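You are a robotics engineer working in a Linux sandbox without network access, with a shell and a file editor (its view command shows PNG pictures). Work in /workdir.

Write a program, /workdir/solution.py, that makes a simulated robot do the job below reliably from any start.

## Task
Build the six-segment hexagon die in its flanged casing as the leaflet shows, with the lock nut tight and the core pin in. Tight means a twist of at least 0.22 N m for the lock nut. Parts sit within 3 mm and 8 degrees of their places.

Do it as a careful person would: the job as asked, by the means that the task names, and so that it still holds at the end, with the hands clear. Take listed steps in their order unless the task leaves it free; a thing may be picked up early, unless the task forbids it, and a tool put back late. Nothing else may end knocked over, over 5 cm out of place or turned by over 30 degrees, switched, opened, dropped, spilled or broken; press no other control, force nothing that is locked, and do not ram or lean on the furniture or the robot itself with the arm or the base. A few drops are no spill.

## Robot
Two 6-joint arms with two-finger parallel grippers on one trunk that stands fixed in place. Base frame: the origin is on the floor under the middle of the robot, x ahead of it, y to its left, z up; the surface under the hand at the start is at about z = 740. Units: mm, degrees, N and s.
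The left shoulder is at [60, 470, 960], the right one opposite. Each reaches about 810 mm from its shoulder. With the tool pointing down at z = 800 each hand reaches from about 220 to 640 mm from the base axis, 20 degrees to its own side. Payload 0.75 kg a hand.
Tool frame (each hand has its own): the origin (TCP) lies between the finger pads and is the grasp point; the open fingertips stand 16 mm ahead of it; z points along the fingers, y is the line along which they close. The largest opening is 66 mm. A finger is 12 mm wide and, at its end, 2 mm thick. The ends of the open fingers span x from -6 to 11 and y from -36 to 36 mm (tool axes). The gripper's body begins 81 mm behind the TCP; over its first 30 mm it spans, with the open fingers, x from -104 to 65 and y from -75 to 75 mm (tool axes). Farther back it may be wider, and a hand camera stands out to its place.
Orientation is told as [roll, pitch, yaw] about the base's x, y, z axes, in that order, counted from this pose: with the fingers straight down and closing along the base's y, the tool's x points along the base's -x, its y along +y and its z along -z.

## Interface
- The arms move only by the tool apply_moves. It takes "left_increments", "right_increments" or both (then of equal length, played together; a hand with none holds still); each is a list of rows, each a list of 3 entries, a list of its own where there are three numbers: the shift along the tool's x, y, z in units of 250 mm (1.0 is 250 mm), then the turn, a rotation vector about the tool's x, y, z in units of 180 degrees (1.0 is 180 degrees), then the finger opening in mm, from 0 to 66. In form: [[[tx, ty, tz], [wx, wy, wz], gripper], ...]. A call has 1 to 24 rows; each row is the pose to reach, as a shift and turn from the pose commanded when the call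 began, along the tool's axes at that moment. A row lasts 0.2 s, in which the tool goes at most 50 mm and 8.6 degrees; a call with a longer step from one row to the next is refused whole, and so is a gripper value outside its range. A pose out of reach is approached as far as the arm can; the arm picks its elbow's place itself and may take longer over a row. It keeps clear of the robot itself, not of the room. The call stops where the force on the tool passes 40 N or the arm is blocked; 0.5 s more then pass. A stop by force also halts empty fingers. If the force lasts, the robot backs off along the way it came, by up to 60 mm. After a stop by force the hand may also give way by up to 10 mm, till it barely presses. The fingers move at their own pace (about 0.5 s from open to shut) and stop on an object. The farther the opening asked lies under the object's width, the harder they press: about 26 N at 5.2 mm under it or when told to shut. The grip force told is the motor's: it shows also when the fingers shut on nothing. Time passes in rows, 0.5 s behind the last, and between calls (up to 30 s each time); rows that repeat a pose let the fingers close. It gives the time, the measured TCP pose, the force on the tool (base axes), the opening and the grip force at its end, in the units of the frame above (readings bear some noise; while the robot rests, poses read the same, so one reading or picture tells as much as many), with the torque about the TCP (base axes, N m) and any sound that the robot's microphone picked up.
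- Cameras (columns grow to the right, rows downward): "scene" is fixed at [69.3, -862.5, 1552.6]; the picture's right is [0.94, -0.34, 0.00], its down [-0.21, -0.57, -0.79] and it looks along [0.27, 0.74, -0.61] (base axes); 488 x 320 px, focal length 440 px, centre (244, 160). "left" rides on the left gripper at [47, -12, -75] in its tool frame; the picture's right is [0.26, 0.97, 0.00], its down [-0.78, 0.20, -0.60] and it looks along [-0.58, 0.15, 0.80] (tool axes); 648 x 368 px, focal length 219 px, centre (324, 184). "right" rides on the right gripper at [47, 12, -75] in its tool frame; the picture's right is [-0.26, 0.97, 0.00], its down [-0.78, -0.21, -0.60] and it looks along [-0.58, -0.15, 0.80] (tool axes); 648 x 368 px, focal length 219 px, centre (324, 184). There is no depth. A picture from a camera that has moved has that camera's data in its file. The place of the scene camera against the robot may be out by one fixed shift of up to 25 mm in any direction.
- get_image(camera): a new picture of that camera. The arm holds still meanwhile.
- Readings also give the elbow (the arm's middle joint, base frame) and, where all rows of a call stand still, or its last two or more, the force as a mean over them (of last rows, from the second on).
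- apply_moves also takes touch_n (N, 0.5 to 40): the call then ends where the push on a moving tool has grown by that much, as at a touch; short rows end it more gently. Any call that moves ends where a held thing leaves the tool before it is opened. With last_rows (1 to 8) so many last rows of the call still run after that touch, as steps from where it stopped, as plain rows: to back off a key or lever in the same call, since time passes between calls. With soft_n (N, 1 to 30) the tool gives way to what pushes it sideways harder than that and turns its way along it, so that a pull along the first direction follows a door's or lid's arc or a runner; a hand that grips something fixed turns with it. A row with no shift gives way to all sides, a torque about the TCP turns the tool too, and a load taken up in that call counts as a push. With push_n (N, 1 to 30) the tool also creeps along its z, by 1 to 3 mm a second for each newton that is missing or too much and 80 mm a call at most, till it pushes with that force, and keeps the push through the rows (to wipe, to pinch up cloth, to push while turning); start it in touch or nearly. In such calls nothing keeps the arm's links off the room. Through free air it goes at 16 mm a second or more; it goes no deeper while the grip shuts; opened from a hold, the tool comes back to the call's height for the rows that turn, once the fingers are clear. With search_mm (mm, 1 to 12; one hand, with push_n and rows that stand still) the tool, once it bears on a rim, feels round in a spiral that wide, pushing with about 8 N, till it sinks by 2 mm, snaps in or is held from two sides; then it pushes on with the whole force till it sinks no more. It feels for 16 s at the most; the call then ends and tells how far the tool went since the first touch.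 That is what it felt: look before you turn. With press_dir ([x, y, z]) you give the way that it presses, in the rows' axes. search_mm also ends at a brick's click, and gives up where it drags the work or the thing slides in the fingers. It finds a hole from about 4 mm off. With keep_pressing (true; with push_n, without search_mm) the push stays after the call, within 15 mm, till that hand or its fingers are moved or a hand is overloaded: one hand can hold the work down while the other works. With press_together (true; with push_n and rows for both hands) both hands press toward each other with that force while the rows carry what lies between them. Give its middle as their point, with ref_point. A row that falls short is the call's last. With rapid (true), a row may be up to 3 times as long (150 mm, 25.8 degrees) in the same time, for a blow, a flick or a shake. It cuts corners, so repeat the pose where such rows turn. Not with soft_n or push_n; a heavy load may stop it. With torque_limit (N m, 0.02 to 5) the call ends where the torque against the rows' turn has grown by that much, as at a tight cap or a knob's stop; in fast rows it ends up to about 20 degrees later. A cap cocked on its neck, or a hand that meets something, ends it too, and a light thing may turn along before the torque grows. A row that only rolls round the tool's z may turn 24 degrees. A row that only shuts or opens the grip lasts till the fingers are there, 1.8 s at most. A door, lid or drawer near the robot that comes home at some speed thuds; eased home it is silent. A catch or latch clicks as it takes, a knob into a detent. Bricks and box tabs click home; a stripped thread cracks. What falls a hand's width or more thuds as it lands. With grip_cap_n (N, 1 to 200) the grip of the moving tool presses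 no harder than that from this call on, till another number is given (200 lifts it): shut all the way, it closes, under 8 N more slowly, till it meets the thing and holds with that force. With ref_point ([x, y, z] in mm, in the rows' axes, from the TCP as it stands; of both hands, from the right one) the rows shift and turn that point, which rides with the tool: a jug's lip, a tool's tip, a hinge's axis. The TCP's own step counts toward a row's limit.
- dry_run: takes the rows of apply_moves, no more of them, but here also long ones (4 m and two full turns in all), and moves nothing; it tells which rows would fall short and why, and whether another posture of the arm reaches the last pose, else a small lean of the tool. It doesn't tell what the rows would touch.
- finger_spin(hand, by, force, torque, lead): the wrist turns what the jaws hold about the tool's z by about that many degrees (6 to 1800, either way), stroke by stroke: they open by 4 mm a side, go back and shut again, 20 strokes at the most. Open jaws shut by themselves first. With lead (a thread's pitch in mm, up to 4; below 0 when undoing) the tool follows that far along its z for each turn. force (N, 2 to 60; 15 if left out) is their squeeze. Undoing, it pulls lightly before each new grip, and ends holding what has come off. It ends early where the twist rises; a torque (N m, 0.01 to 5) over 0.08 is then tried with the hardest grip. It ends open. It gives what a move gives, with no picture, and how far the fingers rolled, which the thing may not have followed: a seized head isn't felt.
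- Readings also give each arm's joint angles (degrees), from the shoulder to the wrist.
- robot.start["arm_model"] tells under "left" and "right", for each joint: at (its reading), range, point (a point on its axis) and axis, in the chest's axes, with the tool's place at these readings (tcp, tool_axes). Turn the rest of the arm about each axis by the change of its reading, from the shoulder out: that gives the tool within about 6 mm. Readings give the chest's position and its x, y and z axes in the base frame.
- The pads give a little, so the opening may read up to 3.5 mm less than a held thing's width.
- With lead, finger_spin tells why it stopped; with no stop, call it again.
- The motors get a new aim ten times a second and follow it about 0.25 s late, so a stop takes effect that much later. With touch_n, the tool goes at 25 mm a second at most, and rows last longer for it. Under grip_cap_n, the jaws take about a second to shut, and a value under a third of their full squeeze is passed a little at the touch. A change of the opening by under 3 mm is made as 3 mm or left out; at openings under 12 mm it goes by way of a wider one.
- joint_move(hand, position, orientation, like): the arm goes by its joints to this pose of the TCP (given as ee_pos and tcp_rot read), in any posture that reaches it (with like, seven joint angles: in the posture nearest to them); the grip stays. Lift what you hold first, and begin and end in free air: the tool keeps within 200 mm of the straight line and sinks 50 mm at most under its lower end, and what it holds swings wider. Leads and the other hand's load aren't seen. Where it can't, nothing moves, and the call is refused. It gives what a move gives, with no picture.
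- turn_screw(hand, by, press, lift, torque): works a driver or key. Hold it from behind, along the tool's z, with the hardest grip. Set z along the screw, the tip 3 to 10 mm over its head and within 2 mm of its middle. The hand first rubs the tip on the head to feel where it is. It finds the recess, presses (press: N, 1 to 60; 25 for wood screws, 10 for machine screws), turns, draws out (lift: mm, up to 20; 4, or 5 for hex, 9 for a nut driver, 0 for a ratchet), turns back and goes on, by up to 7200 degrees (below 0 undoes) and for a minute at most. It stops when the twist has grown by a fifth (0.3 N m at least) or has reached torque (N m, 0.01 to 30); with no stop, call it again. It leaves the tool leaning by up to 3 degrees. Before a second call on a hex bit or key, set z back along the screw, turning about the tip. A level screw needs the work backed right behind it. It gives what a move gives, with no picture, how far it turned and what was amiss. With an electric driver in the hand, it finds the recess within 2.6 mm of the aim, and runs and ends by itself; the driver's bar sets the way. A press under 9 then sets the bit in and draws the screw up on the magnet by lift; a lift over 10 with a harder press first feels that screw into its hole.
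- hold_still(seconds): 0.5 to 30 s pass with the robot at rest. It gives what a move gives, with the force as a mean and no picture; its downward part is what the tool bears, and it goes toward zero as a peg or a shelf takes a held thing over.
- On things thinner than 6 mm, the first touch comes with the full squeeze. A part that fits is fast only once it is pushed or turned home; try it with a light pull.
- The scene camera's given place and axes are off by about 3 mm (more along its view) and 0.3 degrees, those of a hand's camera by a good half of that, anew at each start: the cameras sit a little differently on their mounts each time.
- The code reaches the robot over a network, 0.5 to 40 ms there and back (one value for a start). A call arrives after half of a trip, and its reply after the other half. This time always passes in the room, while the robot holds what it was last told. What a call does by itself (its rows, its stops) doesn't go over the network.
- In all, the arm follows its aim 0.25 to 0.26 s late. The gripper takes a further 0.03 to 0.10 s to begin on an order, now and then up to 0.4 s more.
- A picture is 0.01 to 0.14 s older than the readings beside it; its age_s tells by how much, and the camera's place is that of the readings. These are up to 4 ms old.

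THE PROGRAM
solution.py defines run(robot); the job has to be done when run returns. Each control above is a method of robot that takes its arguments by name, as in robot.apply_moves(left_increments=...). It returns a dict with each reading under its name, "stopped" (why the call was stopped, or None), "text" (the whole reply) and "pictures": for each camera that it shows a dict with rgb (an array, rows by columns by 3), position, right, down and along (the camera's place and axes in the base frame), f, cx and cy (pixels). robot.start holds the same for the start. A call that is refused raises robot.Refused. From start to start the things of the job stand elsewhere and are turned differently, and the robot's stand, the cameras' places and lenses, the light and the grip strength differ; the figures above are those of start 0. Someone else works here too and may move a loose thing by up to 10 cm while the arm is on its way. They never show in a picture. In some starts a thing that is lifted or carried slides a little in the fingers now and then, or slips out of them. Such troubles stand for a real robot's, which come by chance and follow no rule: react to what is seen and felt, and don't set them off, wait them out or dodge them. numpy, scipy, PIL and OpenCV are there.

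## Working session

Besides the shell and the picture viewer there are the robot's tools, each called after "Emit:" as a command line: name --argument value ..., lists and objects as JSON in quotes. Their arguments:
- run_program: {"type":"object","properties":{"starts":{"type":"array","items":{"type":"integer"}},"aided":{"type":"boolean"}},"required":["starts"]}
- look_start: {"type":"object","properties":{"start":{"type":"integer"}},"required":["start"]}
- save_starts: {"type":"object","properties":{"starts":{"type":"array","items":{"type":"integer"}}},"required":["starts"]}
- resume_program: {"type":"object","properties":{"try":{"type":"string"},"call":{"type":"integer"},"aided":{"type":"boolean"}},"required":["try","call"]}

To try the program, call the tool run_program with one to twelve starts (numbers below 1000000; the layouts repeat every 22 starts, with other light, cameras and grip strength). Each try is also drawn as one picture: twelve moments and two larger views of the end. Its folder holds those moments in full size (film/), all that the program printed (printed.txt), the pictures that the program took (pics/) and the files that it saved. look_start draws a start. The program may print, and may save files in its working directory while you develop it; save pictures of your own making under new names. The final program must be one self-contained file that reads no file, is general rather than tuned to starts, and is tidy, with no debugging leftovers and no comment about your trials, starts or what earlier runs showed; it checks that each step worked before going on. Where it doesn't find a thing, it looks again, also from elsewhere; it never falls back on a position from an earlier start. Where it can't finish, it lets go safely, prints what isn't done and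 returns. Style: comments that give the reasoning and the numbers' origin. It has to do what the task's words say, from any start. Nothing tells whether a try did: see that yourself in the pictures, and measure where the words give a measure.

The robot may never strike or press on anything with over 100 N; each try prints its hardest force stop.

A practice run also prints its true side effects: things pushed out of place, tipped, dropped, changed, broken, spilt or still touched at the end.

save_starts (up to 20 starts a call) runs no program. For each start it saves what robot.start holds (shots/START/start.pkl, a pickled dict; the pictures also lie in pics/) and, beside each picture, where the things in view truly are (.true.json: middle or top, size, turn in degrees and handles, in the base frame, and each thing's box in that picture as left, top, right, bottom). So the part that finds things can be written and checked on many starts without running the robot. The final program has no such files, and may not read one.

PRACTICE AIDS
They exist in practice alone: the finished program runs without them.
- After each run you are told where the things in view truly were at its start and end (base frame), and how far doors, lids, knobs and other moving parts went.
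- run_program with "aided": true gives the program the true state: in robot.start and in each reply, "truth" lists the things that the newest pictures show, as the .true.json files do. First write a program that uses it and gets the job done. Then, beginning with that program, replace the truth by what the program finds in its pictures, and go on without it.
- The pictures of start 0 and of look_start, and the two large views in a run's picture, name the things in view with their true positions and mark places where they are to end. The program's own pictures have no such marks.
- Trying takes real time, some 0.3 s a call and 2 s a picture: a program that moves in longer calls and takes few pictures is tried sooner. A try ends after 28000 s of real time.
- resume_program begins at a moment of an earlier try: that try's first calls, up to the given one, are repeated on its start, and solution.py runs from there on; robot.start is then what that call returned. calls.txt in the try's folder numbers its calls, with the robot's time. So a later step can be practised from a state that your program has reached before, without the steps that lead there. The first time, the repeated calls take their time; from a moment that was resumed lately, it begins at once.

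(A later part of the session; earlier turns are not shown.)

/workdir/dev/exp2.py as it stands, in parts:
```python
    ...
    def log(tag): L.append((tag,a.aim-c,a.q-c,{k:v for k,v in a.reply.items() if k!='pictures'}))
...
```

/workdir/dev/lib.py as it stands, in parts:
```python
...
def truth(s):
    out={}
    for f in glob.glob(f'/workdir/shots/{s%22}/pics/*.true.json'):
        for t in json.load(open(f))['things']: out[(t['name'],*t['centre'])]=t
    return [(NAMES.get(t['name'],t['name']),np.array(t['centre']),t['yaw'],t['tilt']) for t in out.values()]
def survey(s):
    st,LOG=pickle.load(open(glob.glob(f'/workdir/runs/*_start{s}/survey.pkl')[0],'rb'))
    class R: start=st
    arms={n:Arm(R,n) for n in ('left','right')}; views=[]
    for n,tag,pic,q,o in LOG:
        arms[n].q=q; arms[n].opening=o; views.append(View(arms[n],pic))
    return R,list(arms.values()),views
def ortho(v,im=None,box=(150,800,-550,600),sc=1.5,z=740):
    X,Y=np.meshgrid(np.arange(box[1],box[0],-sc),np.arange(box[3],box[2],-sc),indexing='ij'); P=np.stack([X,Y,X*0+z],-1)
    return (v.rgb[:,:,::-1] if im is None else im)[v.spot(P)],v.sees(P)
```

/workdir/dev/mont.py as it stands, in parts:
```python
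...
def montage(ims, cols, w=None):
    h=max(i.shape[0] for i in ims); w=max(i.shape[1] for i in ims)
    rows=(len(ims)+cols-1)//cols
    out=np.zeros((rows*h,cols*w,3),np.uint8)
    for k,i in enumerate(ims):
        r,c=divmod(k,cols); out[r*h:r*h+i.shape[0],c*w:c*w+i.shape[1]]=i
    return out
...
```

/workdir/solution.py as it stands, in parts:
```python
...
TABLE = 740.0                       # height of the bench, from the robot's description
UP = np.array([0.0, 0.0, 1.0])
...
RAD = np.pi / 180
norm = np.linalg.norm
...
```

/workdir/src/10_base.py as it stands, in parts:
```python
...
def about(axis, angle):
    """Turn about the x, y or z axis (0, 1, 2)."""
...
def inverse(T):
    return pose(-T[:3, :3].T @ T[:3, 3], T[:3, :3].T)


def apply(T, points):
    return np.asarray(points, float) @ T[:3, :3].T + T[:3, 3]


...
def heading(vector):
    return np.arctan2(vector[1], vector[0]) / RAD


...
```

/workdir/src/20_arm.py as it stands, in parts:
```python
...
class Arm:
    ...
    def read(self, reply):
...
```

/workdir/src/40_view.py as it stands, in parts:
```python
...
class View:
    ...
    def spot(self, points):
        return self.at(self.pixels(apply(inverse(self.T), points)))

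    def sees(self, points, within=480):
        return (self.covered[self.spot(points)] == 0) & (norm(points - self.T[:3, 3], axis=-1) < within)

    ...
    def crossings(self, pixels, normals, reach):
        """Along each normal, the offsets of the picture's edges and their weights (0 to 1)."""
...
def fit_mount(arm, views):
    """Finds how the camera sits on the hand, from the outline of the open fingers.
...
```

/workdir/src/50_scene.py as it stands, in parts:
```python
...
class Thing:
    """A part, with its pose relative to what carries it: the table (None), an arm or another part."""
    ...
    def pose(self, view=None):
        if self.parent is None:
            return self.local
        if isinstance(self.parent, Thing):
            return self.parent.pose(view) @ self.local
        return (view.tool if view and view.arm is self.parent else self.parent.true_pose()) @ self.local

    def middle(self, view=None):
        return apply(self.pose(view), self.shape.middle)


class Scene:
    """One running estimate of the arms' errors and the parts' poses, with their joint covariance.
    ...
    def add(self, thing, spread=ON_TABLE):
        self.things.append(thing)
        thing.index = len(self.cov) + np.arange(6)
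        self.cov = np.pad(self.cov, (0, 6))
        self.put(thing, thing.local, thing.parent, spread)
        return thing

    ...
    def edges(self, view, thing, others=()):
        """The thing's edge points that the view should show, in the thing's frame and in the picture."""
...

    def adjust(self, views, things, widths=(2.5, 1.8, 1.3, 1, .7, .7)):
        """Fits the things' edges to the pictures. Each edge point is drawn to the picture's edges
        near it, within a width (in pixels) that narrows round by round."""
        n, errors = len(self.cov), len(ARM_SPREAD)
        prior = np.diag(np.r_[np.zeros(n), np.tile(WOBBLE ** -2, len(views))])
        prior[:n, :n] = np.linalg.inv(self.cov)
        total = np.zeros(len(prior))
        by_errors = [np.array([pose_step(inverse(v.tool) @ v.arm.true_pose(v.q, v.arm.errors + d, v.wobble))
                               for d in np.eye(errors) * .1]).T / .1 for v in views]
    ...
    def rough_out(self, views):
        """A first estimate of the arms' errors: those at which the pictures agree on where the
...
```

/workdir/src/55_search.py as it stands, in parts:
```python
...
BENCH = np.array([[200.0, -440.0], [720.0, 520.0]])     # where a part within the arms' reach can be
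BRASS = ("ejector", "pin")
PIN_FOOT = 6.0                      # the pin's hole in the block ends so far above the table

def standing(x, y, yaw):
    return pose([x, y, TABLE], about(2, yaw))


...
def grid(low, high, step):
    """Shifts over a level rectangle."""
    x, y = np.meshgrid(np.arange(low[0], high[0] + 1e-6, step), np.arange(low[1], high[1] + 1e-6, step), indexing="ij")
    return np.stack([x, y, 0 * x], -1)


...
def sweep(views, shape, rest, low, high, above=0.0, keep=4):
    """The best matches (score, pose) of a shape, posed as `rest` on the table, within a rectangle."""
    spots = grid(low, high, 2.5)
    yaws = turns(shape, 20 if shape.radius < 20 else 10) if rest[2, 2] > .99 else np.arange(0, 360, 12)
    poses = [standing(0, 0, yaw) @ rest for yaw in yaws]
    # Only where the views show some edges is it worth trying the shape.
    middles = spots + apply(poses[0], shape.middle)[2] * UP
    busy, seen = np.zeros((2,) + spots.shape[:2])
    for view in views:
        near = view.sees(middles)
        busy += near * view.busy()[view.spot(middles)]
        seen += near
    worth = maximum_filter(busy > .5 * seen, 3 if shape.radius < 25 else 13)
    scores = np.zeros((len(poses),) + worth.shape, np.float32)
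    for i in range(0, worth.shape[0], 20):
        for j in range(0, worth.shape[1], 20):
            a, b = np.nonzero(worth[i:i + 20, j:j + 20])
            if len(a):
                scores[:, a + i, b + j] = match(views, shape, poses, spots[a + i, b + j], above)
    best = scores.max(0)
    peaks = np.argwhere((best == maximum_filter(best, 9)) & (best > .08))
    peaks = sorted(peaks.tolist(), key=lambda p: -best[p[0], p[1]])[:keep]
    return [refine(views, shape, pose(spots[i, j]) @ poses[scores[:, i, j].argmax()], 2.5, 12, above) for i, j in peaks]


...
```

View /workdir/start0/pics/000_scene.png

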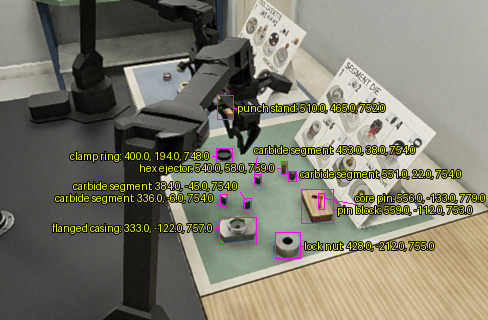

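```bash
cd /workdir; ls runs runs/005_start0 runs/007_start0 shots | head -120; ls v; cat dev/layouts.py; python3 dev/layouts.py | head -150
```

```text
runs:
002_start1
004_start0
005_start0
006_start14
006_start36
007_start0
007_start1
007_start10
007_start2
007_start3
007_start4
007_start5
007_start6
007_start7
007_start8
007_start9
008_start1
008_start6
009_start1
010_start1

runs/005_start0:
D.pkl
calls.txt
casing0.png
casing1.png
casing2.png
casing3.png
film
film.png
log.pkl
nut0.png
nut1.png
nut2.png
nut3.png
pics
printed.txt
ring0.png
ring1.png
ring2.png
ring3.png
seg0.png
seg1.png
seg2.png
seg3.png
segb0.png
segb1.png
segb2.png
segb3.png
solution.py

runs/007_start0:
calls.txt
film
film.png
log.txt
pics
printed.txt
solution.py
survey.pkl

shots:
0
1
10
11
12
13
14
15
16
17
18
19
2
20
21
3
4
5
6
7
8
9
a.png
b.png
import pickle, json, numpy as np
for s in range(22):
    st=pickle.load(open(f'shots/{s}/start.pkl','rb'))
    t=json.load(open(f'shots/{s}/pics/000_scene.true.json'))['things']
    print(s,'cam',st['pictures']['scene']['position'],st['pictures']['scene']['f'],st['pictures']['left']['f'],st['pictures']['left']['rgb'].shape,'L',st['left_ee_pos'],'R',st['right_ee_pos'], st['chest position'])
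    print('   ','; '.join(f"{x['name'].split()[-1]} {int(x['centre'][0])},{int(x['centre'][1])},{int(x['foot_top_z'][0])} y{int(x['yaw'])}"+(f" T{x['tilt']}" if x['tilt'] else '') for x in t))
0 cam [  69.3 -862.5 1552.6] 439.6 219.3 (368, 648, 3) L [325.6, 136.2, 1005.9] R [331.9, -120.6, 1026.0] [0.3, -0.1, 959.9]
    casing 333,-122,740 y169; ejector 540,58,740 y121; segment 384,-45,740 y35; segment 460,226,740 y-21; segment 518,276,740 y130; segment 551,22,740 y65; segment 336,-6,740 y-152; segment 453,38,740 y98; ring 400,194,740 y-173; pin 556,-133,746 y-100; nut 428,-212,740 y102; block 559,-112,740 y-100; punch 510,421,748 y-90; disc 390,475,740 y-75; nut 285,500,740 y-90; stand 510,465,740 y-90
1 cam [ 248.7  468.3 1550.7] 439.6 219.3 (368, 648, 3) L [281.7, 70.0, 1078.1] R [338.9, -244.7, 1076.5] [0.1, -0.1, 960.0]
    casing 300,-90,740 y-22; ejector 465,-338,740 y-146; segment 386,-155,740 y-82; segment 270,152,740 y65; segment 381,140,740 y-172; segment 473,167,740 y-91; segment 616,-126,740 y-23; segment 395,93,740 y77; ring 259,-248,740 y107; pin 490,-199,746 y-93; nut 416,7,740 y113; block 491,-178,740 y-93
2 cam [ 304.6   20.6 1707.1] 268.6 219.3 (368, 648, 3) L [394.2, 231.2, 1029.8] R [326.5, -134.7, 1043.8] [-0.1, 0.1, 960.1]
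    casing 509,43,740 y-76; ejector 467,-167,740 y-66; segment 353,124,740 y9; segment 454,192,740 y100; segment 429,82,740 y-157; segment 530,163,740 y133; segment 434,-11,740 y137; ring 603,-162,740 y72; pin 611,-87,746 y-91; nut 470,-108,740 y-1; punch 560,471,748 y-90; block 611,-66,740 y-91; punch 560,515,747 y-90; disc 440,525,740 y-75; nut 335,550,740 y-90; stand 560,515,740 y-90
3 cam [ 139.3  218.2 1702.2] 413.0 219.3 (368, 648, 3) L [434.6, 383.6, 1000.0] R [343.0, -78.3, 982.4] [0.0, -0.1, 959.9]
    casing 466,270,740 y159; ejector 464,-76,740 y-7; segment 402,65,740 y76; segment 447,90,740 y114; segment 442,46,740 y-82; segment 496,434,740 y15; segment 444,130,740 y-168; segment 616,167,740 y72; ring 373,-44,740 y-4; pin 575,-97,746 y-75; nut 525,125,740 y79; punch 560,521,748 y-90; disc 440,575,740 y-75; block 569,-76,740 y-75; stand 560,565,740 y-90; punch 560,609,748 y-90
4 cam [ 308.7 -453.3 1455.8] 409.6 219.3 (368, 648, 3) L [353.2, 301.0, 1011.9] R [282.2, -60.5, 1082.5] [-0.0, 0.1, 959.9]
    casing 412,99,740 y22; ejector 348,7,740 y42; segment 467,-3,740 y7; segment 475,-81,740 y-70; segment 493,271,740 y162; segment 501,-35,740 y-105; segment 555,141,740 y90; segment 528,28,740 y-94; ring 423,274,740 y-134; pin 631,-103,746 y-105; nut 314,-89,740 y128; punch 560,471,748 y-90; disc 440,525,740 y-75; nut 335,550,740 y-90; punch 560,515,747 y-90; stand 560,515,740 y-90
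5 cam [ 190.4  721.7 1390.5] 439.6 219.3 (368, 648, 3) L [428.6, 265.5, 1005.0] R [276.8, -82.8, 1068.3] [-0.0, 0.1, 960.2]
    casing 496,108,740 y79; ejector 624,-37,740 y75; segment 598,193,740 y-144; segment 285,338,740 y173; segment 438,259,740 y-152; segment 362,78,740 y-140; segment 406,47,740 y173; segment 427,149,740 y81; ring 548,-6,740 y-27; pin 631,-116,746 y-84; nut 369,-141,740 y0; punch 560,471,748 y-90; punch 560,515,747 y-90; disc 440,525,740 y-75; stand 560,515,740 y-90; punch 560,559,748 y-90
6 cam [ 155.   700.2 1773.4] 439.6 219.3 (368, 648, 3) L [282.0, 61.9, 1051.2] R [260.0, -127.6, 1085.1] [0.1, 0.0, 960.1]
    casing 518,20,740 y-167; ejector 365,-138,737 y-37 T90; segment 326,-163,740 y144; segment 596,5,740 y25; segment 440,28,740 y-91; segment 377,42,740 y-31; segment 324,-17,740 y127; segment 271,-88,740 y-128; ring 382,-91,740 y-67; pin 537,-162,746 y-53; nut 395,-209,740 y95; block 525,-145,740 y-53
7 cam [ 127.3  476.7 1406.2] 439.6 219.3 (368, 648, 3) L [284.0, 56.2, 1051.2] R [447.6, -251.3, 975.8] [0.0, 0.0, 960.2]
    casing 455,-133,740 y-119; ejector 486,4,740 y109; segment 555,-4,740 y-150; segment 647,92,740 y164; segment 293,6,740 y-162; segment 350,144,740 y61; segment 604,-122,740 y-11; segment 550,36,740 y-136; ring 393,1,740 y-148; pin 566,-267,746 y-81; nut 357,-234,740 y-99; block 563,-246,740 y-81
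8 cam [ 220.2  628.4 1446.5] 439.6 219.3 (368, 648, 3) L [345.7, 236.0, 1083.5] R [331.3, -120.4, 986.6] [-0.0, 0.0, 960.1]
    casing 513,59,740 y161; ejector 332,-240,740 y27; segment 306,189,740 y-144; segment 388,233,740 y166; segment 338,29,740 y-75; segment 431,-33,740 y-102; segment 421,26,740 y-14; segment 396,146,740 y38; ring 566,193,740 y107; pin 565,-152,746 y-114; nut 368,-129,740 y-177; block 574,-133,740 y-114; disc 390,475,740 y-75; nut 285,500,740 y-90; stand 510,465,740 y-90
9 cam [  61.   352.8 1989.9] 439.6 219.3 (368, 648, 3) L [314.3, 162.5, 1054.8] R [406.1, -182.3, 954.9] [-0.0, -0.0, 960.0]
    casing 323,59,740 y94; ejector 641,28,740 y-46; segment 558,292,740 y176; segment 523,-160,740 y18; segment 430,-151,740 y139; segment 402,196,740 y-176; segment 415,-38,740 y36; segment 489,124,740 y-101; ring 364,-260,740 y79; pin 601,-202,746 y-106; nut 526,-29,740 y43; block 607,-182,740 y-106; leaflet 775,-38,740 y-89; nut 335,450,740 y-90; punch 560,371,748 y-90; disc 440,425,740 y-75
10 cam [-349.6  458.4 1795.4] 439.6 219.3 (368, 648, 3) L [372.3, 322.4, 1044.5] R [383.0, -635.1, 1034.8] [0.0, 0.1, 960.1]
    casing 447,75,740 y-90; ejector 587,0,740 y132; segment 613,305,740 y47; segment 296,285,740 y-110; segment 453,304,740 y-131; segment 552,-8,740 y159; segment 605,128,740 y-114; segment 551,170,740 y10; ring 346,106,740 y77; pin 646,-62,746 y-94; nut 443,-45,740 y-111; punch 560,471,748 y-90; disc 440,525,740 y-75; nut 335,550,740 y-90; punch 560,515,747 y-90; stand 560,515,740 y-90
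11 cam [ 166.6  662.1 1401. ] 439.6 219.3 (368, 648, 3) L [341.1, 90.6, 1013.9] R [324.2, -138.9, 997.8] [-0.0, 0.1, 960.1]
    casing 394,50,740 y128; ejector 297,41,740 y-173; segment 582,-94,740 y146; segment 352,252,740 y-17; segment 527,181,740 y-130; segment 386,-80,740 y-137; segment 306,-3,740 y80; segment 338,-52,740 y-52; ring 274,-151,740 y30; pin 519,-128,746 y-70; nut 420,-171,740 y90; block 512,-109,740 y-70; punch 510,371,748 y-90; leaflet 728,51,740 y-94; disc 390,425,740 y-75; punch 510,415,747 y-90
12 cam [ 133.8 -618.8 1438.3] 348.3 219.3 (368, 648, 3) L [276.7, 85.7, 1060.1] R [266.5, -111.0, 1073.8] [-0.0, 0.1, 959.9]
    casing 476,84,740 y105; ejector 306,-341,740 y-75; segment 608,-94,740 y86; segment 505,-30,740 y-38; segment 296,92,740 y-151; segment 443,-147,740 y29; segment 580,-39,740 y-128; segment 397,-9,740 y-178; ring 422,-248,740 y23; pin 573,-320,746 y-79; nut 363,-108,740 y-126; nut 335,350,740 y-90; disc 440,325,740 y-75; punch 560,271,748 y-90
13 cam [   30.8 -1031.4  1475.4] 439.6 219.3 (368, 648, 3) L [344.0, 80.9, 1025.6] R [346.7, -286.2, 1045.8] [0.1, -0.1, 960.3]
    casing 376,-107,740 y31; ejector 343,50,740 y-62; segment 467,-48,740 y-179; segment 317,-197,740 y94; segment 339,133,740 y113; segment 422,79,740 y97; segment 565,-210,740 y-16; segment 266,49,740 y83; ring 419,-296,740 y64; pin 497,-279,746 y-95; nut 570,-82,740 y84; block 499,-258,740 y-95; punch 510,321,748 y-90; disc 390,375,740 y-75; punch 510,365,747 y-90; nut 285,400,740 y-90
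14 cam [ 163.6  720.8 1404.5] 439.6 219.3 (368, 648, 3) L [354.7, 220.9, 994.1] R [346.0, -64.1, 1005.7] [-0.1, 0.2, 960.0]
    casing 392,-17,740 y-106; ejector 579,118,740 y-124; segment 423,141,740 y-93; segment 382,305,740 y-94; segment 366,173,740 y-121; segment 512,80,740 y-78; segment 281,131,740 y161; segment 569,65,740 y53; ring 285,55,740 y61; pin 593,-55,746 y-94; nut 418,-137,740 y112; punch 510,421,748 y-90; disc 390,475,740 y-75; punch 510,465,747 y-90; block 594,-34,740 y-94; stand 510,465,740 y-90
15 cam [-110.6 -428.9 1317.7] 439.6 219.3 (368, 648, 3) L [365.1, 252.7, 1036.4] R [338.4, -99.2, 992.1] [0.0, 0.1, 960.2]
    casing 521,161,740 y-122; ejector 396,-159,740 y54; segment 454,67,740 y73; segment 424,115,740 y-82; segment 374,-20,740 y-29; segment 406,456,740 y21; segment 287,189,740 y-142; segment 338,116,740 y-155; ring 262,-52,740 y-33; pin 525,-38,746 y-112; nut 354,-88,740 y-62; block 533,-19,740 y-112; punch 510,521,748 y-90; punch 510,565,747 y-90; disc 390,575,740 y-75; stand 510,565,740 y-90
16 cam [ 383.1 -924.4 1636.3] 439.6 219.3 (368, 648, 3) L [392.1, 286.6, 1044.9] R [284.6, -43.1, 1055.6] [-0.1, 0.1, 959.9]
    casing 429,288,740 y163; ejector 587,121,740 y-18; segment 381,-66,740 y173; segment 475,87,740 y135; segment 560,216,740 y35; segment 386,177,740 y69; segment 637,215,740 y111; segment 472,127,740 y39; ring 361,-176,740 y-162; pin 472,-86,746 y-109; nut 577,25,740 y-75; block 479,-66,740 y-109; punch 610,421,748 y-90; nut 385,500,740 y-90; disc 490,475,740 y-75; punch 610,465,747 y-90
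17 cam [ 211.2  755.7 1371.7] 439.6 219.3 (368, 648, 3) L [443.2, 303.8, 1005.4] R [349.8, -27.5, 992.6] [0.2, 0.2, 960.0]
    casing 571,202,740 y-163; ejector 617,-125,740 y-71; segment 420,258,740 y49; segment 355,-75,740 y-32; segment 460,96,740 y170; segment 525,-112,740 y-82; segment 355,24,740 y-159; segment 446,325,740 y-153; ring 366,90,740 y-28; pin 450,-104,746 y-54; nut 528,51,740 y-114; block 438,-87,740 y-54; punch 560,471,748 y-90; disc 440,525,740 y-75; stand 560,515,740 y-90; nut 335,550,740 y-90
18 cam [ -89.6  450.5 1500.3] 439.6 219.3 (368, 648, 3) L [389.9, 297.0, 1051.9] R [346.2, -62.9, 984.8] [0.1, -0.2, 959.9]
    casing 382,262,740 y47; ejector 557,120,740 y-24; segment 444,181,740 y-68; segment 278,-25,740 y65; segment 333,-35,740 y124; segment 361,100,740 y107; segment 326,178,740 y-174; segment 377,57,740 y-98; ring 562,48,740 y-80; pin 400,-155,746 y-78; nut 436,-6,740 y176; block 395,-134,740 y-78; punch 510,421,748 y-90; punch 510,465,747 y-90; disc 390,475,740 y-75; stand 510,465,740 y-90
19 cam [ 189.3 -605.4 1462.7] 422.7 219.3 (368, 648, 3) L [270.3, 103.9, 1068.9] R [326.7, -133.8, 1013.2] [-0.1, 0.1, 959.9]
    casing 414,-105,740 y-73; ejector 520,-121,740 y88; segment 307,158,740 y118; segment 560,69,740 y105; segment 489,86,740 y-91; segment 528,-65,740 y-32; segment 491,-7,740 y-161; segment 627,-189,740 y10; ring 523,215,740 y147; pin 522,-236,746 y-97; nut 401,-215,740 y113; block 525,-215,740 y-97
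20 cam [ 216.8 -728.5 1819.3] 439.6 219.3 (368, 648, 3) L [335.0, 112.1, 1026.8] R [370.5, -192.0, 1022.7] [-0.1, 0.1, 960.1]
    casing 308,-172,740 y-98; ejector 399,-67,740 y-76; segment 443,-111,740 y-149; segment 513,-102,740 y136; segment 426,264,740 y18; segment 493,-188,740 y134; segment 472,93,740 y-81; segment 385,-22,740 y-147; ring 400,60,740 y129; pin 581,-256,746 y-97; nut 538,8,740 y-110; block 584,-235,740 y-97; punch 560,371,748 y-90; disc 440,425,740 y-75; nut 335,450,740 y-90
21 cam [ 116.   689.  1317.4] 439.6 219.3 (368, 648, 3) L [329.5, 128.7, 1037.5] R [366.2, -200.1, 990.6] [-0.1, -0.1, 960.0]
    casing 316,-193,740 y-117; ejector 282,-105,740 y0; segment 531,87,740 y55; segment 480,293,740 y-67; segment 393,111,740 y-35; segment 410,159,740 y59; segment 453,244,740 y-85; segment 413,272,740 y29; ring 353,9,740 y83; pin 562,-160,746 y-66; nut 427,-154,740 y59; block 553,-141,740 y-66; punch 510,421,748 y-90
```

```bash
cd /workdir; cat dev/mont.py; python3 - <<'E'
import cv2,numpy as np
ims=[cv2.imread(f'runs/005_start0/{n}.png') for n in ('casing0','casing1','nut0','nut1','ring0','seg0')]
print(ims[0].shape)
cv2.imwrite('v/a.png',np.vstack([np.hstack(ims[i:i+2]) for i in (0,2,4)]))
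E
```

```text
import sys, cv2, numpy as np
def montage(ims, cols, w=None):
    h=max(i.shape[0] for i in ims); w=max(i.shape[1] for i in ims)
    rows=(len(ims)+cols-1)//cols
    out=np.zeros((rows*h,cols*w,3),np.uint8)
    for k,i in enumerate(ims):
        r,c=divmod(k,cols); out[r*h:r*h+i.shape[0],c*w:c*w+i.shape[1]]=i
    return out
if __name__=='__main__':
    out=sys.argv[1]; cols=int(sys.argv[2]); sc=float(sys.argv[3])
    ims=[]
    for f in sys.argv[4:]:
        i=cv2.imread(f); i=cv2.resize(i,None,fx=sc,fy=sc,interpolation=cv2.INTER_CUBIC if sc>1 else cv2.INTER_AREA)
        cv2.putText(i,'/'.join(f.split('/')[-3:])[-40:],(3,12),0,0.4,(0,0,255),1); ims.append(i)
    cv2.imwrite(out,montage(ims,cols))
(368, 648, 3)
```

View /workdir/v/a.png

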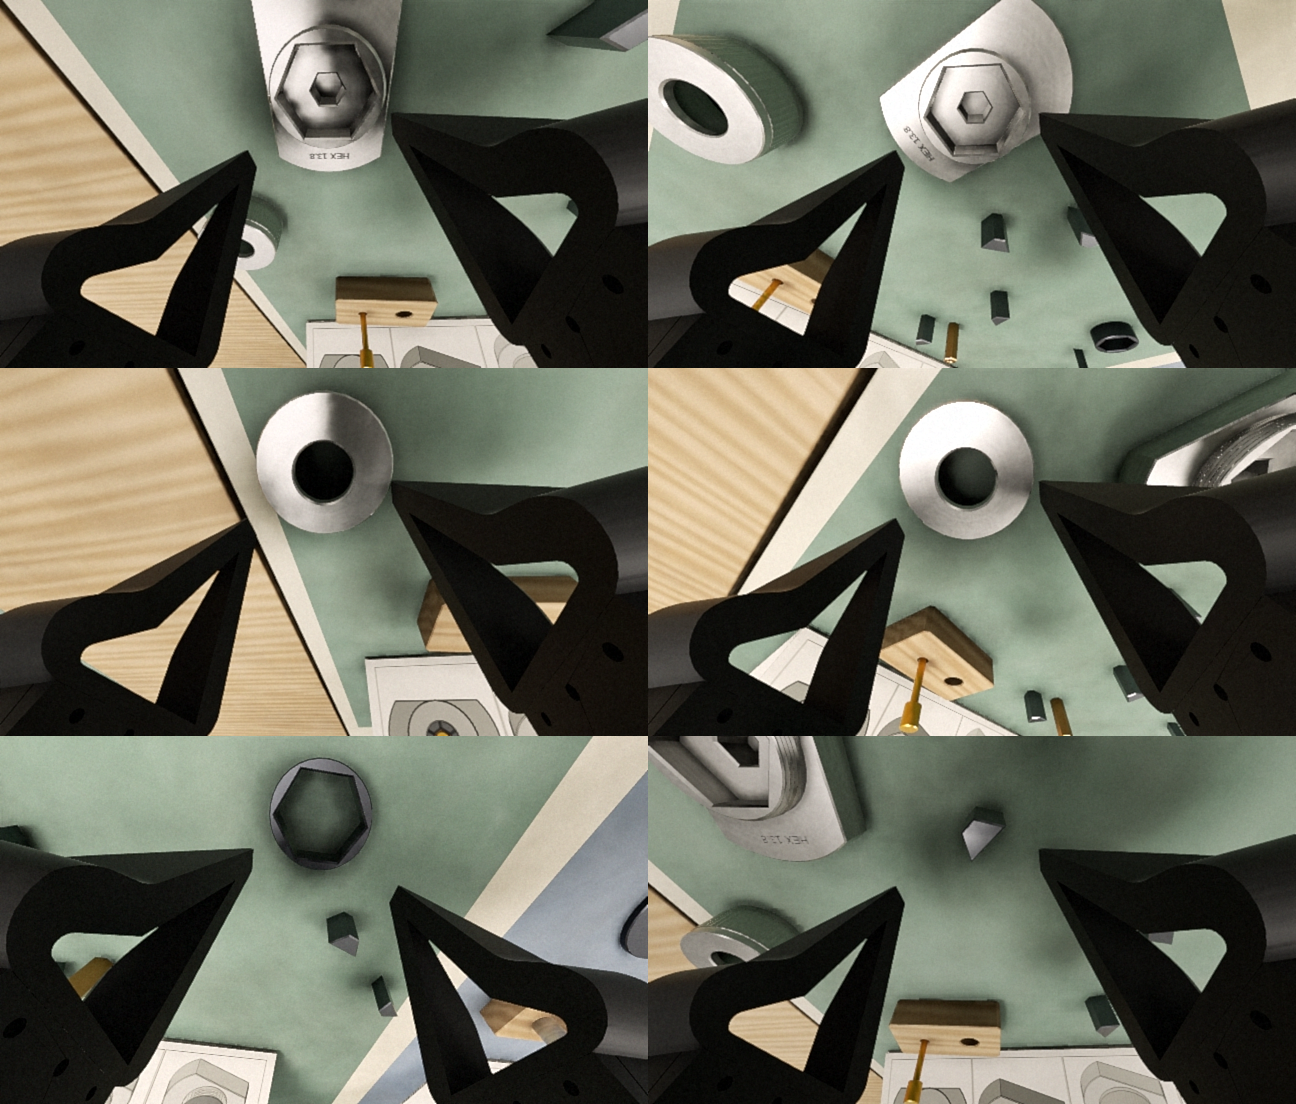

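```bash
cd /workdir; cat > /tmp/b.py <<'E'
exec(open('/workdir/dev/lib.py').read())
ims=[]
for s in map(int,sys.argv[1:]):
    R,arms,views=survey(s); sc=Scene(arms)
    for a in arms: fit_mount(a,[v for v in views if v.arm is a])
    sc.rough_out(views)
    O=[ortho(v,box=(150,900,-550,600),sc=2) for v in views]
    A=np.array([np.where(m[...,None],o,np.nan) for o,m in O],np.float32)
    im=np.nan_to_num(np.nanmedian(A,0)).astype(np.uint8)
    for k,c,y,t in truth(s):
        if k=='leaflet': print(s,c,y)
    ims.append(im)
cv2.imwrite('v/a.png',montage(ims,2))
E
python3 /tmp/b.py 0 1 5 7 9 10 2>&1 | grep -v Warn
```

```text
  im=np.nan_to_num(np.nanmedian(A,0)).astype(np.uint8)
9 [775.00 -38.00 873.00] -89.0
```

View /workdir/v/a.png

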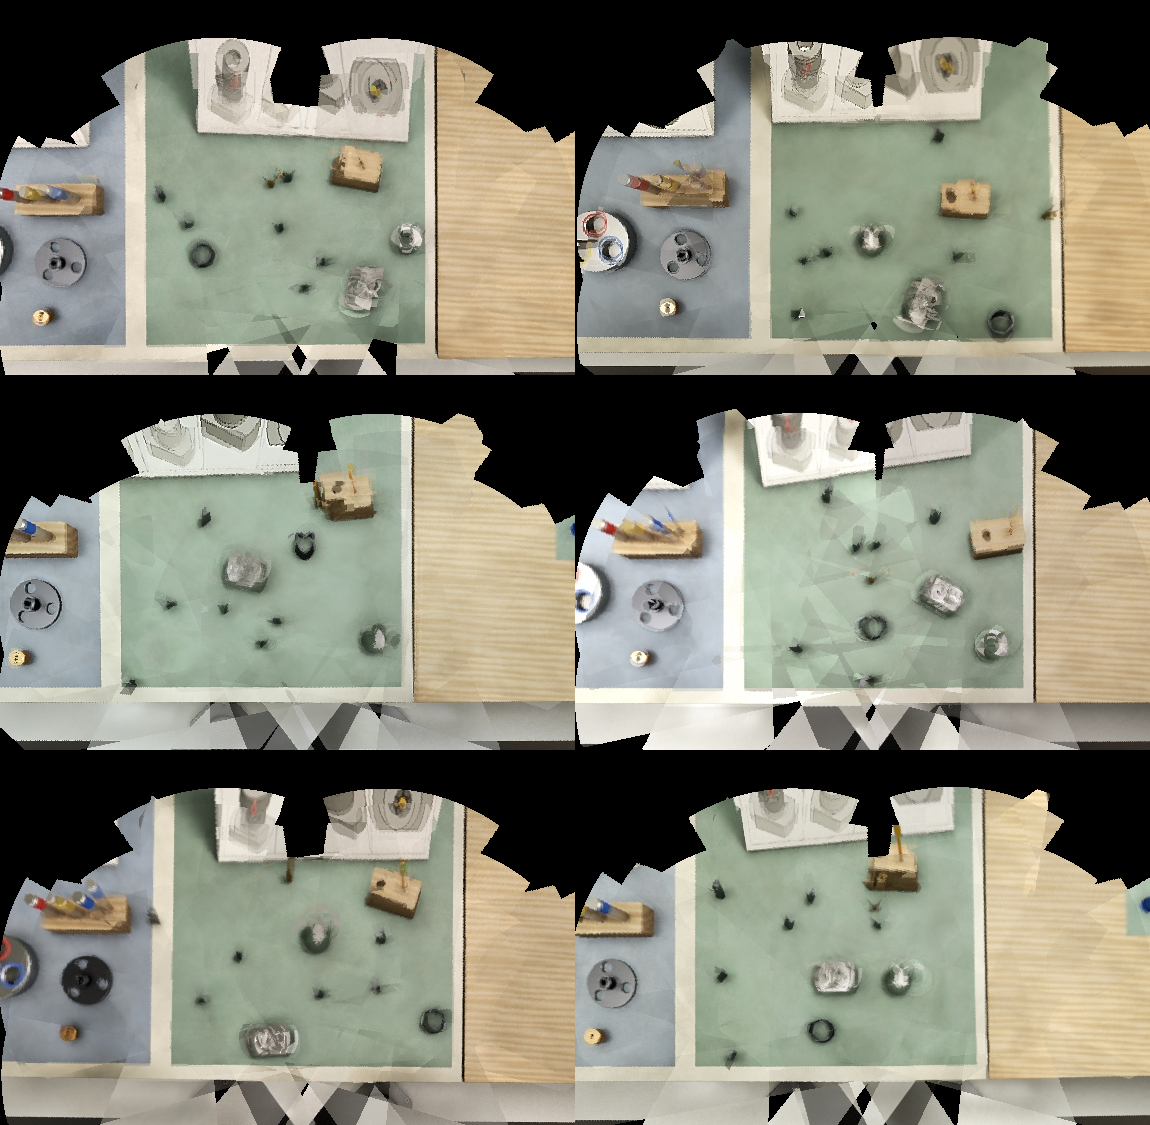

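```bash
cd /workdir; python3 - <<'E'
import re
p='src/55_search.py'; s=open(p).read()
s=s.replace('''3 if shape.radius < 25 else 13)''','''13 if 25 < shape.radius < 45 else 3)''')
s+='''

def find_leaflet(views):
    """The pose of the leaflet's lower edge (x points behind it): green before it and none behind."""
    spots = grid((560, -440), (800, 560), 4) + TABLE * UP
    green, seen = np.zeros((2,) + spots.shape[:2])
    for view in views:
        near = view.sees(spots, 600)
        green += near * view.mat()[view.spot(spots)]
        seen += near
    green = (green / np.maximum(seen, 1)).astype(np.float32)
    along = np.arange(-LEAFLET_WIDTH / 2, LEAFLET_WIDTH / 2, 6)
    middles, best = grid((590, -200), (750, 330), 4).reshape(-1, 3), (-np.inf, None)
    for yaw in range(-20, 21):
        score = 0
        for ahead, weight in ((-6, 1), (6, -1), (20, -1)):
            line = middles[:, None] + np.c_[0 * along + ahead, along, 0 * along] @ about(2, yaw).T
            cells = ((line - spots[0, 0])[..., 1::-1] / 4).astype(np.float32)
            score = score + weight * cv2.remap(green, cells, None, cv2.INTER_LINEAR).mean(1)
        best = max(best, (score.max(), standing(*middles[score.argmax(), :2], yaw)), key=lambda b: b[0])
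    return best[1]


def leaflet_gap(leaflet, points):
    """How far these points stay clear of the leaflet, which leans back by 35 degrees."""
    x, y, z = apply(inverse(leaflet), points).T
    return np.maximum(z * np.sin(35 * RAD) - x * np.cos(35 * RAD), np.abs(y) - LEAFLET_WIDTH / 2 - 10)


def brassiness(views, shape, T):
    """The share of a shape's upper body that shows yellow or brown."""
    top = shape.hull[shape.hull[:, 2] == shape.height].mean(0)
    points = apply(T, top - np.linspace(1, 11, 6)[:, None] * UP + np.array([[2, 0, 0], [0, 2, 0], [-2, 0, 0], [0, -2, 0]])[:, None])
    votes = [np.zeros(1)]
    for view in views:
        colours = np.log(view.rgb[view.spot(points)][view.sees(points, 400)] + 8.0)
        votes.append((colours[:, 0] - colours[:, 2] > .4) & (colours[:, 0] > colours[:, 1]))
    return np.concatenate(votes).mean()
'''
s=s.replace('''PIN_FOOT = 6.0 ''','''LEAFLET_WIDTH = 420.0
PIN_FOOT = 6.0 ''')
open(p,'w').write(s)
p='src/50_scene.py'; s=open(p).read()
s=s.replace('''    def adjust(self''','''    def support(self, views, thing):
        """The share of the thing's edges that the pictures bear out, beyond what they would by chance."""
        found, total = 0, 10
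        for view in views:
            if 20 < apply(inverse(view.T), thing.middle(view))[2] < 450:
                _, points, pixels, normals, length = self.edges(view, thing, self.things)
                if len(points):
                    offsets, strengths = view.crossings(pixels, normals, 2)
                    found += length @ (strengths * (np.abs(offsets) < 1.1)).max(1)
                    total += length.sum()
        return found / total

    def adjust(self''')
open(p,'w').write(s)
E
cat > /tmp/a.py <<'E'
exec(open('/workdir/dev/lib.py').read())
COUNTS=dict(casing=1,ejector=1,segment=6,ring=1,nut=1,pin=1)
for s in map(int,sys.argv[1:]):
    t=time.time()
    R,arms,views=survey(s); sc=Scene(arms)
    for a in arms: fit_mount(a,[v for v in views if v.arm is a])
    sc.rough_out(views)
    lf=find_leaflet(views); print(s,'leaflet',lf[:2,3],heading(lf[:3,0]).round(),'%.0fs'%(time.time()-t))
    TR=truth(s); tr=np.array([t[1] for t in TR])
    C=[]
    for k,n in COUNTS.items():
        sh=SHAPES[k]
        for q,T in sweep(views,sh,pose([0,0,6 if k=='pin' else 0]),*BENCH,26 if k=='pin' else 0,keep=n+4):
            if leaflet_gap(lf,T[None,:3,3])[0]>5: C.append((q,k,T,brassiness(views,sh,T)))
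    C.sort(key=lambda c:-c[0]); rej=[]
    for q,k,T,b in C:
        if any(norm(th.local[:2,3]-T[:2,3])<.6*(th.shape.radius+SHAPES[k].radius) for th in sc.things): continue
        if q>.22 and sum(th.kind==k for th in sc.things)<COUNTS[k] and (b>.3)==(k in BRASS): th=sc.add(Thing(k,T)); th.q=q; th.b=b
        elif q>.2: rej.append('%s %.2f b%.1f (%d,%d)'%(k,q,b,*T[:2,3]))
    t1=time.time()-t
    sc.adjust(views,sc.things)
    P=np.array([th.local[:3,3] for th in sc.things]); d=P[:,None,:2]-tr[:,:2]; j=norm(d,axis=2).argmin(1); d=d[np.arange(len(P)),j]; m=np.median(d,0)
    print('  %.0f %.0fs shift'%(t1,time.time()-t),m,' '.join('%s %.2f/%.2f b%.1f d%.1f%s;'%(th.kind[:3],th.q,sc.support(views,th),th.b,norm(dd-m),'' if TR[jj][0]==th.kind else '!!') for th,dd,jj in zip(sc.things,d,j)))
    print('  rej',rej)
    for v in views: v.marks=None
    pickle.dump(([(a.errors,a.mount) for a in arms],[v.wobble for v in views],[(th.kind,th.local) for th in sc.things]),open(f'/tmp/fit{s}.pkl','wb'))
E
(python3 /tmp/a.py 0 1 2 3 4 5 > /tmp/o1 2>&1 &  python3 /tmp/a.py 6 7 8 9 10 > /tmp/o2 2>&1; wait); cat /tmp/o1 /tmp/o2
```

```text
0 leaflet [ 618.00    0.00] -2.0 3s
  45 47s shift [-10.12   0.12] nut 0.59/0.83 b0.0 d4.2; rin 0.48/0.78 b0.0 d3.2; pin 0.47/0.71 b1.0 d2.7; eje 0.45/0.73 b1.0 d1.4; seg 0.45/0.81 b0.0 d0.2; seg 0.44/0.82 b0.0 d4.7; seg 0.42/0.77 b0.0 d1.8; seg 0.39/0.79 b0.0 d2.9; seg 0.37/0.77 b0.0 d1.5; cas 0.37/0.70 b0.0 d3.6; seg 0.35/0.83 b0.0 d2.6;
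  rej ['segment 0.30 b0.2 (268,-275)', 'segment 0.27 b0.3 (296,-275)', 'nut 0.25 b0.8 (551,-88)', 'ejector 0.24 b0.6 (473,470)', 'pin 0.23 b0.1 (464,461)', 'pin 0.22 b0.9 (489,492)', 'pin 0.21 b0.2 (464,434)']
1 leaflet [ 646.00    0.00] 2.0 2s
  38 39s shift [ 0.32 -0.68] nut 0.40/0.78 b0.0 d0.9; rin 0.37/0.78 b0.0 d2.9; seg 0.36/0.78 b0.0 d1.5; eje 0.35/0.62 b1.0 d4.9; seg 0.34/0.54 b0.0 d6.7; seg 0.33/0.72 b0.0 d0.9; cas 0.33/0.66 b0.0 d1.3; pin 0.32/0.68 b0.8 d2.1; seg 0.32/0.85 b0.0 d2.6; seg 0.32/0.85 b0.0 d1.4; seg 0.31/0.62 b0.0 d2.1;
  rej ['ring 0.29 b0.0 (396,507)', 'nut 0.26 b0.1 (447,512)', 'nut 0.25 b0.2 (393,503)', 'ejector 0.25 b0.8 (515,430)', 'casing 0.24 b0.0 (396,488)', 'pin 0.24 b0.7 (512,404)', 'nut 0.23 b0.0 (408,492)', 'casing 0.23 b0.0 (447,518)']
2 leaflet [ 686.00   40.00] 0.0 2s
  42 44s shift [ 3.58 -0.43] rin 0.51/0.79 b0.0 d2.4; nut 0.49/0.77 b0.1 d0.9; seg 0.46/0.87 b0.0 d1.6; eje 0.44/0.80 b0.9 d1.8; seg 0.42/0.81 b0.0 d2.9; seg 0.42/0.85 b0.0 d135.3; seg 0.40/0.84 b0.0 d0.2; cas 0.39/0.70 b0.2 d1.5; seg 0.38/0.78 b0.0 d4.2; seg 0.36/0.82 b0.0 d3.2; pin 0.35/0.73 b1.0 d1.3;
  rej ['segment 0.32 b0.6 (639,-225)', 'segment 0.32 b0.4 (620,-225)', 'segment 0.30 b0.0 (718,-191)', 'nut 0.28 b0.8 (614,-43)', 'pin 0.24 b0.9 (704,-219)', 'ejector 0.24 b0.4 (722,-217)', 'pin 0.23 b0.8 (559,504)']
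3 leaflet [ 690.00  116.00] 10.0 2s
  45 47s shift [-3.08  3.33] rin 0.52/0.80 b0.0 d3.3; nut 0.47/0.71 b0.0 d1.6; seg 0.46/0.80 b0.0 d3.0; pin 0.45/0.71 b1.0 d3.7; eje 0.44/0.70 b0.9 d2.9; seg 0.41/0.82 b0.0 d0.1; seg 0.40/0.85 b0.0 d0.5; seg 0.39/0.83 b0.0 d1.0; seg 0.39/0.82 b0.0 d1.3; seg 0.37/0.75 b0.0 d5.6; cas 0.36/0.71 b0.0 d2.8;
  rej ['segment 0.27 b0.5 (534,-43)', 'segment 0.27 b0.5 (554,-120)', 'nut 0.25 b0.7 (556,-48)', 'pin 0.24 b0.0 (651,314)', 'ejector 0.24 b0.1 (714,-165)', 'pin 0.22 b0.3 (719,-167)']
4 leaflet [ 686.00   84.00] 2.0 3s
  41 42s shift [-4.84 -1.99] nut 0.49/0.74 b0.0 d2.7; rin 0.45/0.85 b0.0 d3.6; seg 0.44/0.82 b0.0 d1.1; eje 0.43/0.78 b0.7 d2.1; seg 0.43/0.86 b0.0 d3.3; seg 0.41/0.78 b0.0 d1.8; pin 0.41/0.71 b1.0 d3.2; cas 0.41/0.71 b0.0 d1.0; seg 0.40/0.82 b0.0 d2.5; seg 0.40/0.82 b0.0 d1.3; seg 0.40/0.78 b0.0 d0.7;
  rej ['segment 0.29 b0.1 (574,-227)', 'segment 0.27 b0.1 (600,-227)', 'segment 0.26 b0.0 (719,-228)', 'nut 0.25 b0.6 (634,-62)', 'ejector 0.23 b0.2 (718,-226)', 'ejector 0.23 b0.0 (704,-226)', 'nut 0.21 b0.0 (437,514)', 'pin 0.21 b0.8 (558,503)', 'casing 0.20 b0.0 (434,517)']
5 leaflet [ 686.00  196.00] 3.0 2s
  41 43s shift [ 4.64 -2.01] seg 0.49/0.89 b0.0 d2.4; seg 0.47/0.90 b0.0 d2.9; seg 0.45/0.87 b0.0 d4.4; nut 0.44/0.80 b0.0 d2.5; seg 0.43/0.85 b0.0 d1.2; rin 0.41/0.82 b0.0 d1.2; seg 0.39/0.80 b0.0 d0.8; seg 0.37/0.86 b0.0 d0.6; cas 0.36/0.74 b0.0 d1.0; pin 0.34/0.72 b1.0 d3.9; eje 0.26/0.78 b1.0 d2.9;
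  rej ['segment 0.29 b0.0 (626,-227)', 'segment 0.29 b0.0 (688,-229)', 'segment 0.28 b0.0 (647,-230)', 'segment 0.27 b0.0 (687,-215)', 'ejector 0.25 b0.1 (655,-225)', 'pin 0.22 b0.2 (689,-220)', 'pin 0.22 b0.8 (562,508)', 'pin 0.22 b0.1 (652,-215)', 'nut 0.22 b0.0 (442,509)', 'ejector 0.22 b0.3 (708,-217)', 'pin 0.20 b0.2 (669,-220)']
6 leaflet [ 630.00   12.00] -3.0 3s
  42 44s shift [ 0.22  1.80] nut 0.52/0.83 b0.0 d2.1; rin 0.43/0.78 b0.0 d1.0; pin 0.42/0.69 b1.0 d1.8; seg 0.38/0.83 b0.0 d2.3; cas 0.37/0.71 b0.0 d0.6; seg 0.35/0.86 b0.0 d2.7; seg 0.34/0.52 b0.0 d4.1; seg 0.33/0.79 b0.0 d0.7; seg 0.33/0.82 b0.0 d1.6; seg 0.33/0.61 b0.0 d2.5; eje 0.29/0.55 b0.9 d470.2!!;
  rej ['segment 0.31 b0.6 (512,489)', 'segment 0.26 b0.4 (509,-98)', 'nut 0.26 b0.5 (509,-121)', 'segment 0.26 b0.1 (531,-189)', 'pin 0.24 b0.5 (506,450)', 'ejector 0.21 b0.0 (484,466)']
7 leaflet [ 694.00   16.00] 10.0 3s
  39 40s shift [ 1.83  5.57] nut 0.53/0.81 b0.0 d4.1; rin 0.45/0.72 b0.0 d1.2; pin 0.45/0.69 b1.0 d3.9; seg 0.42/0.76 b0.0 d3.6; cas 0.41/0.70 b0.0 d2.1; seg 0.41/0.83 b0.0 d1.1; seg 0.41/0.74 b0.0 d2.2; seg 0.39/0.81 b0.0 d1.5; eje 0.35/0.66 b0.9 d0.3; seg 0.31/0.62 b0.0 d121.6; seg 0.30/0.45 b0.0 d421.1;
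  rej ['segment 0.28 b0.1 (535,-201)', 'nut 0.26 b0.8 (558,-216)', 'ejector 0.23 b0.8 (570,482)', 'ejector 0.21 b0.7 (599,-275)', 'ring 0.21 b0.0 (554,-212)', 'pin 0.21 b0.6 (559,411)', 'pin 0.21 b0.8 (559,454)', 'casing 0.21 b0.4 (560,389)']
8 leaflet [ 666.00   80.00] 0.0 2s
  40 42s shift [ 7.13 -1.24] nut 0.50/0.78 b0.0 d3.8; rin 0.46/0.76 b0.0 d3.5; eje 0.43/0.75 b0.9 d4.9; seg 0.39/0.82 b0.0 d4.3; pin 0.39/0.65 b1.0 d4.1; seg 0.37/0.77 b0.0 d1.3; seg 0.35/0.78 b0.0 d2.0; seg 0.35/0.80 b0.0 d1.5; seg 0.34/0.77 b0.0 d3.9; cas 0.34/0.65 b0.0 d1.9; seg 0.33/0.78 b0.0 d0.6;
  rej ['segment 0.31 b0.1 (284,-276)', 'nut 0.24 b0.7 (589,-116)', 'pin 0.24 b0.0 (659,283)', 'segment 0.23 b0.0 (497,462)', 'ejector 0.22 b0.0 (529,444)', 'pin 0.22 b0.7 (515,506)', 'segment 0.22 b0.0 (498,490)', 'ejector 0.21 b0.8 (523,492)']
9 leaflet [670.00 -32.00] 0.0 2s
  40 41s shift [-4.71 -3.58] rin 0.49/0.80 b0.0 d4.0; seg 0.45/0.79 b0.0 d5.4; nut 0.44/0.70 b0.0 d0.7; seg 0.41/0.77 b0.0 d3.1; pin 0.41/0.65 b1.0 d3.5; seg 0.40/0.75 b0.0 d2.1; seg 0.40/0.77 b0.0 d2.1; seg 0.39/0.81 b0.0 d2.0; seg 0.38/0.76 b0.0 d1.4; cas 0.37/0.66 b0.0 d2.1; eje 0.23/0.33 b0.8 d124.3!!;
  rej ['segment 0.37 b0.0 (640,21)', 'ejector 0.33 b0.0 (637,22)', 'nut 0.27 b0.9 (605,-162)', 'segment 0.27 b0.4 (590,-143)', 'pin 0.24 b0.7 (559,445)', 'segment 0.22 b0.0 (232,-164)', 'ring 0.21 b0.0 (445,440)', 'casing 0.21 b0.5 (561,382)']
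10 leaflet [ 706.00   60.00] 6.0 3s
  37 39s shift [-4.65  0.35] seg 0.50/0.87 b0.0 d5.3; rin 0.50/0.75 b0.0 d3.6; nut 0.48/0.75 b0.0 d1.7; seg 0.41/0.82 b0.0 d5.4; seg 0.41/0.79 b0.0 d1.7; seg 0.41/0.72 b0.0 d5.0; cas 0.40/0.65 b0.0 d1.9; seg 0.38/0.72 b0.0 d2.2; seg 0.37/0.77 b0.0 d0.2; eje 0.35/0.69 b1.0 d0.8; pin 0.27/0.65 b1.0 d1.3;
  rej ['segment 0.27 b0.0 (601,-221)', 'ejector 0.23 b0.2 (637,-212)', 'nut 0.22 b0.0 (433,509)', 'pin 0.21 b0.1 (717,-211)', 'nut 0.21 b0.0 (642,-14)']
```

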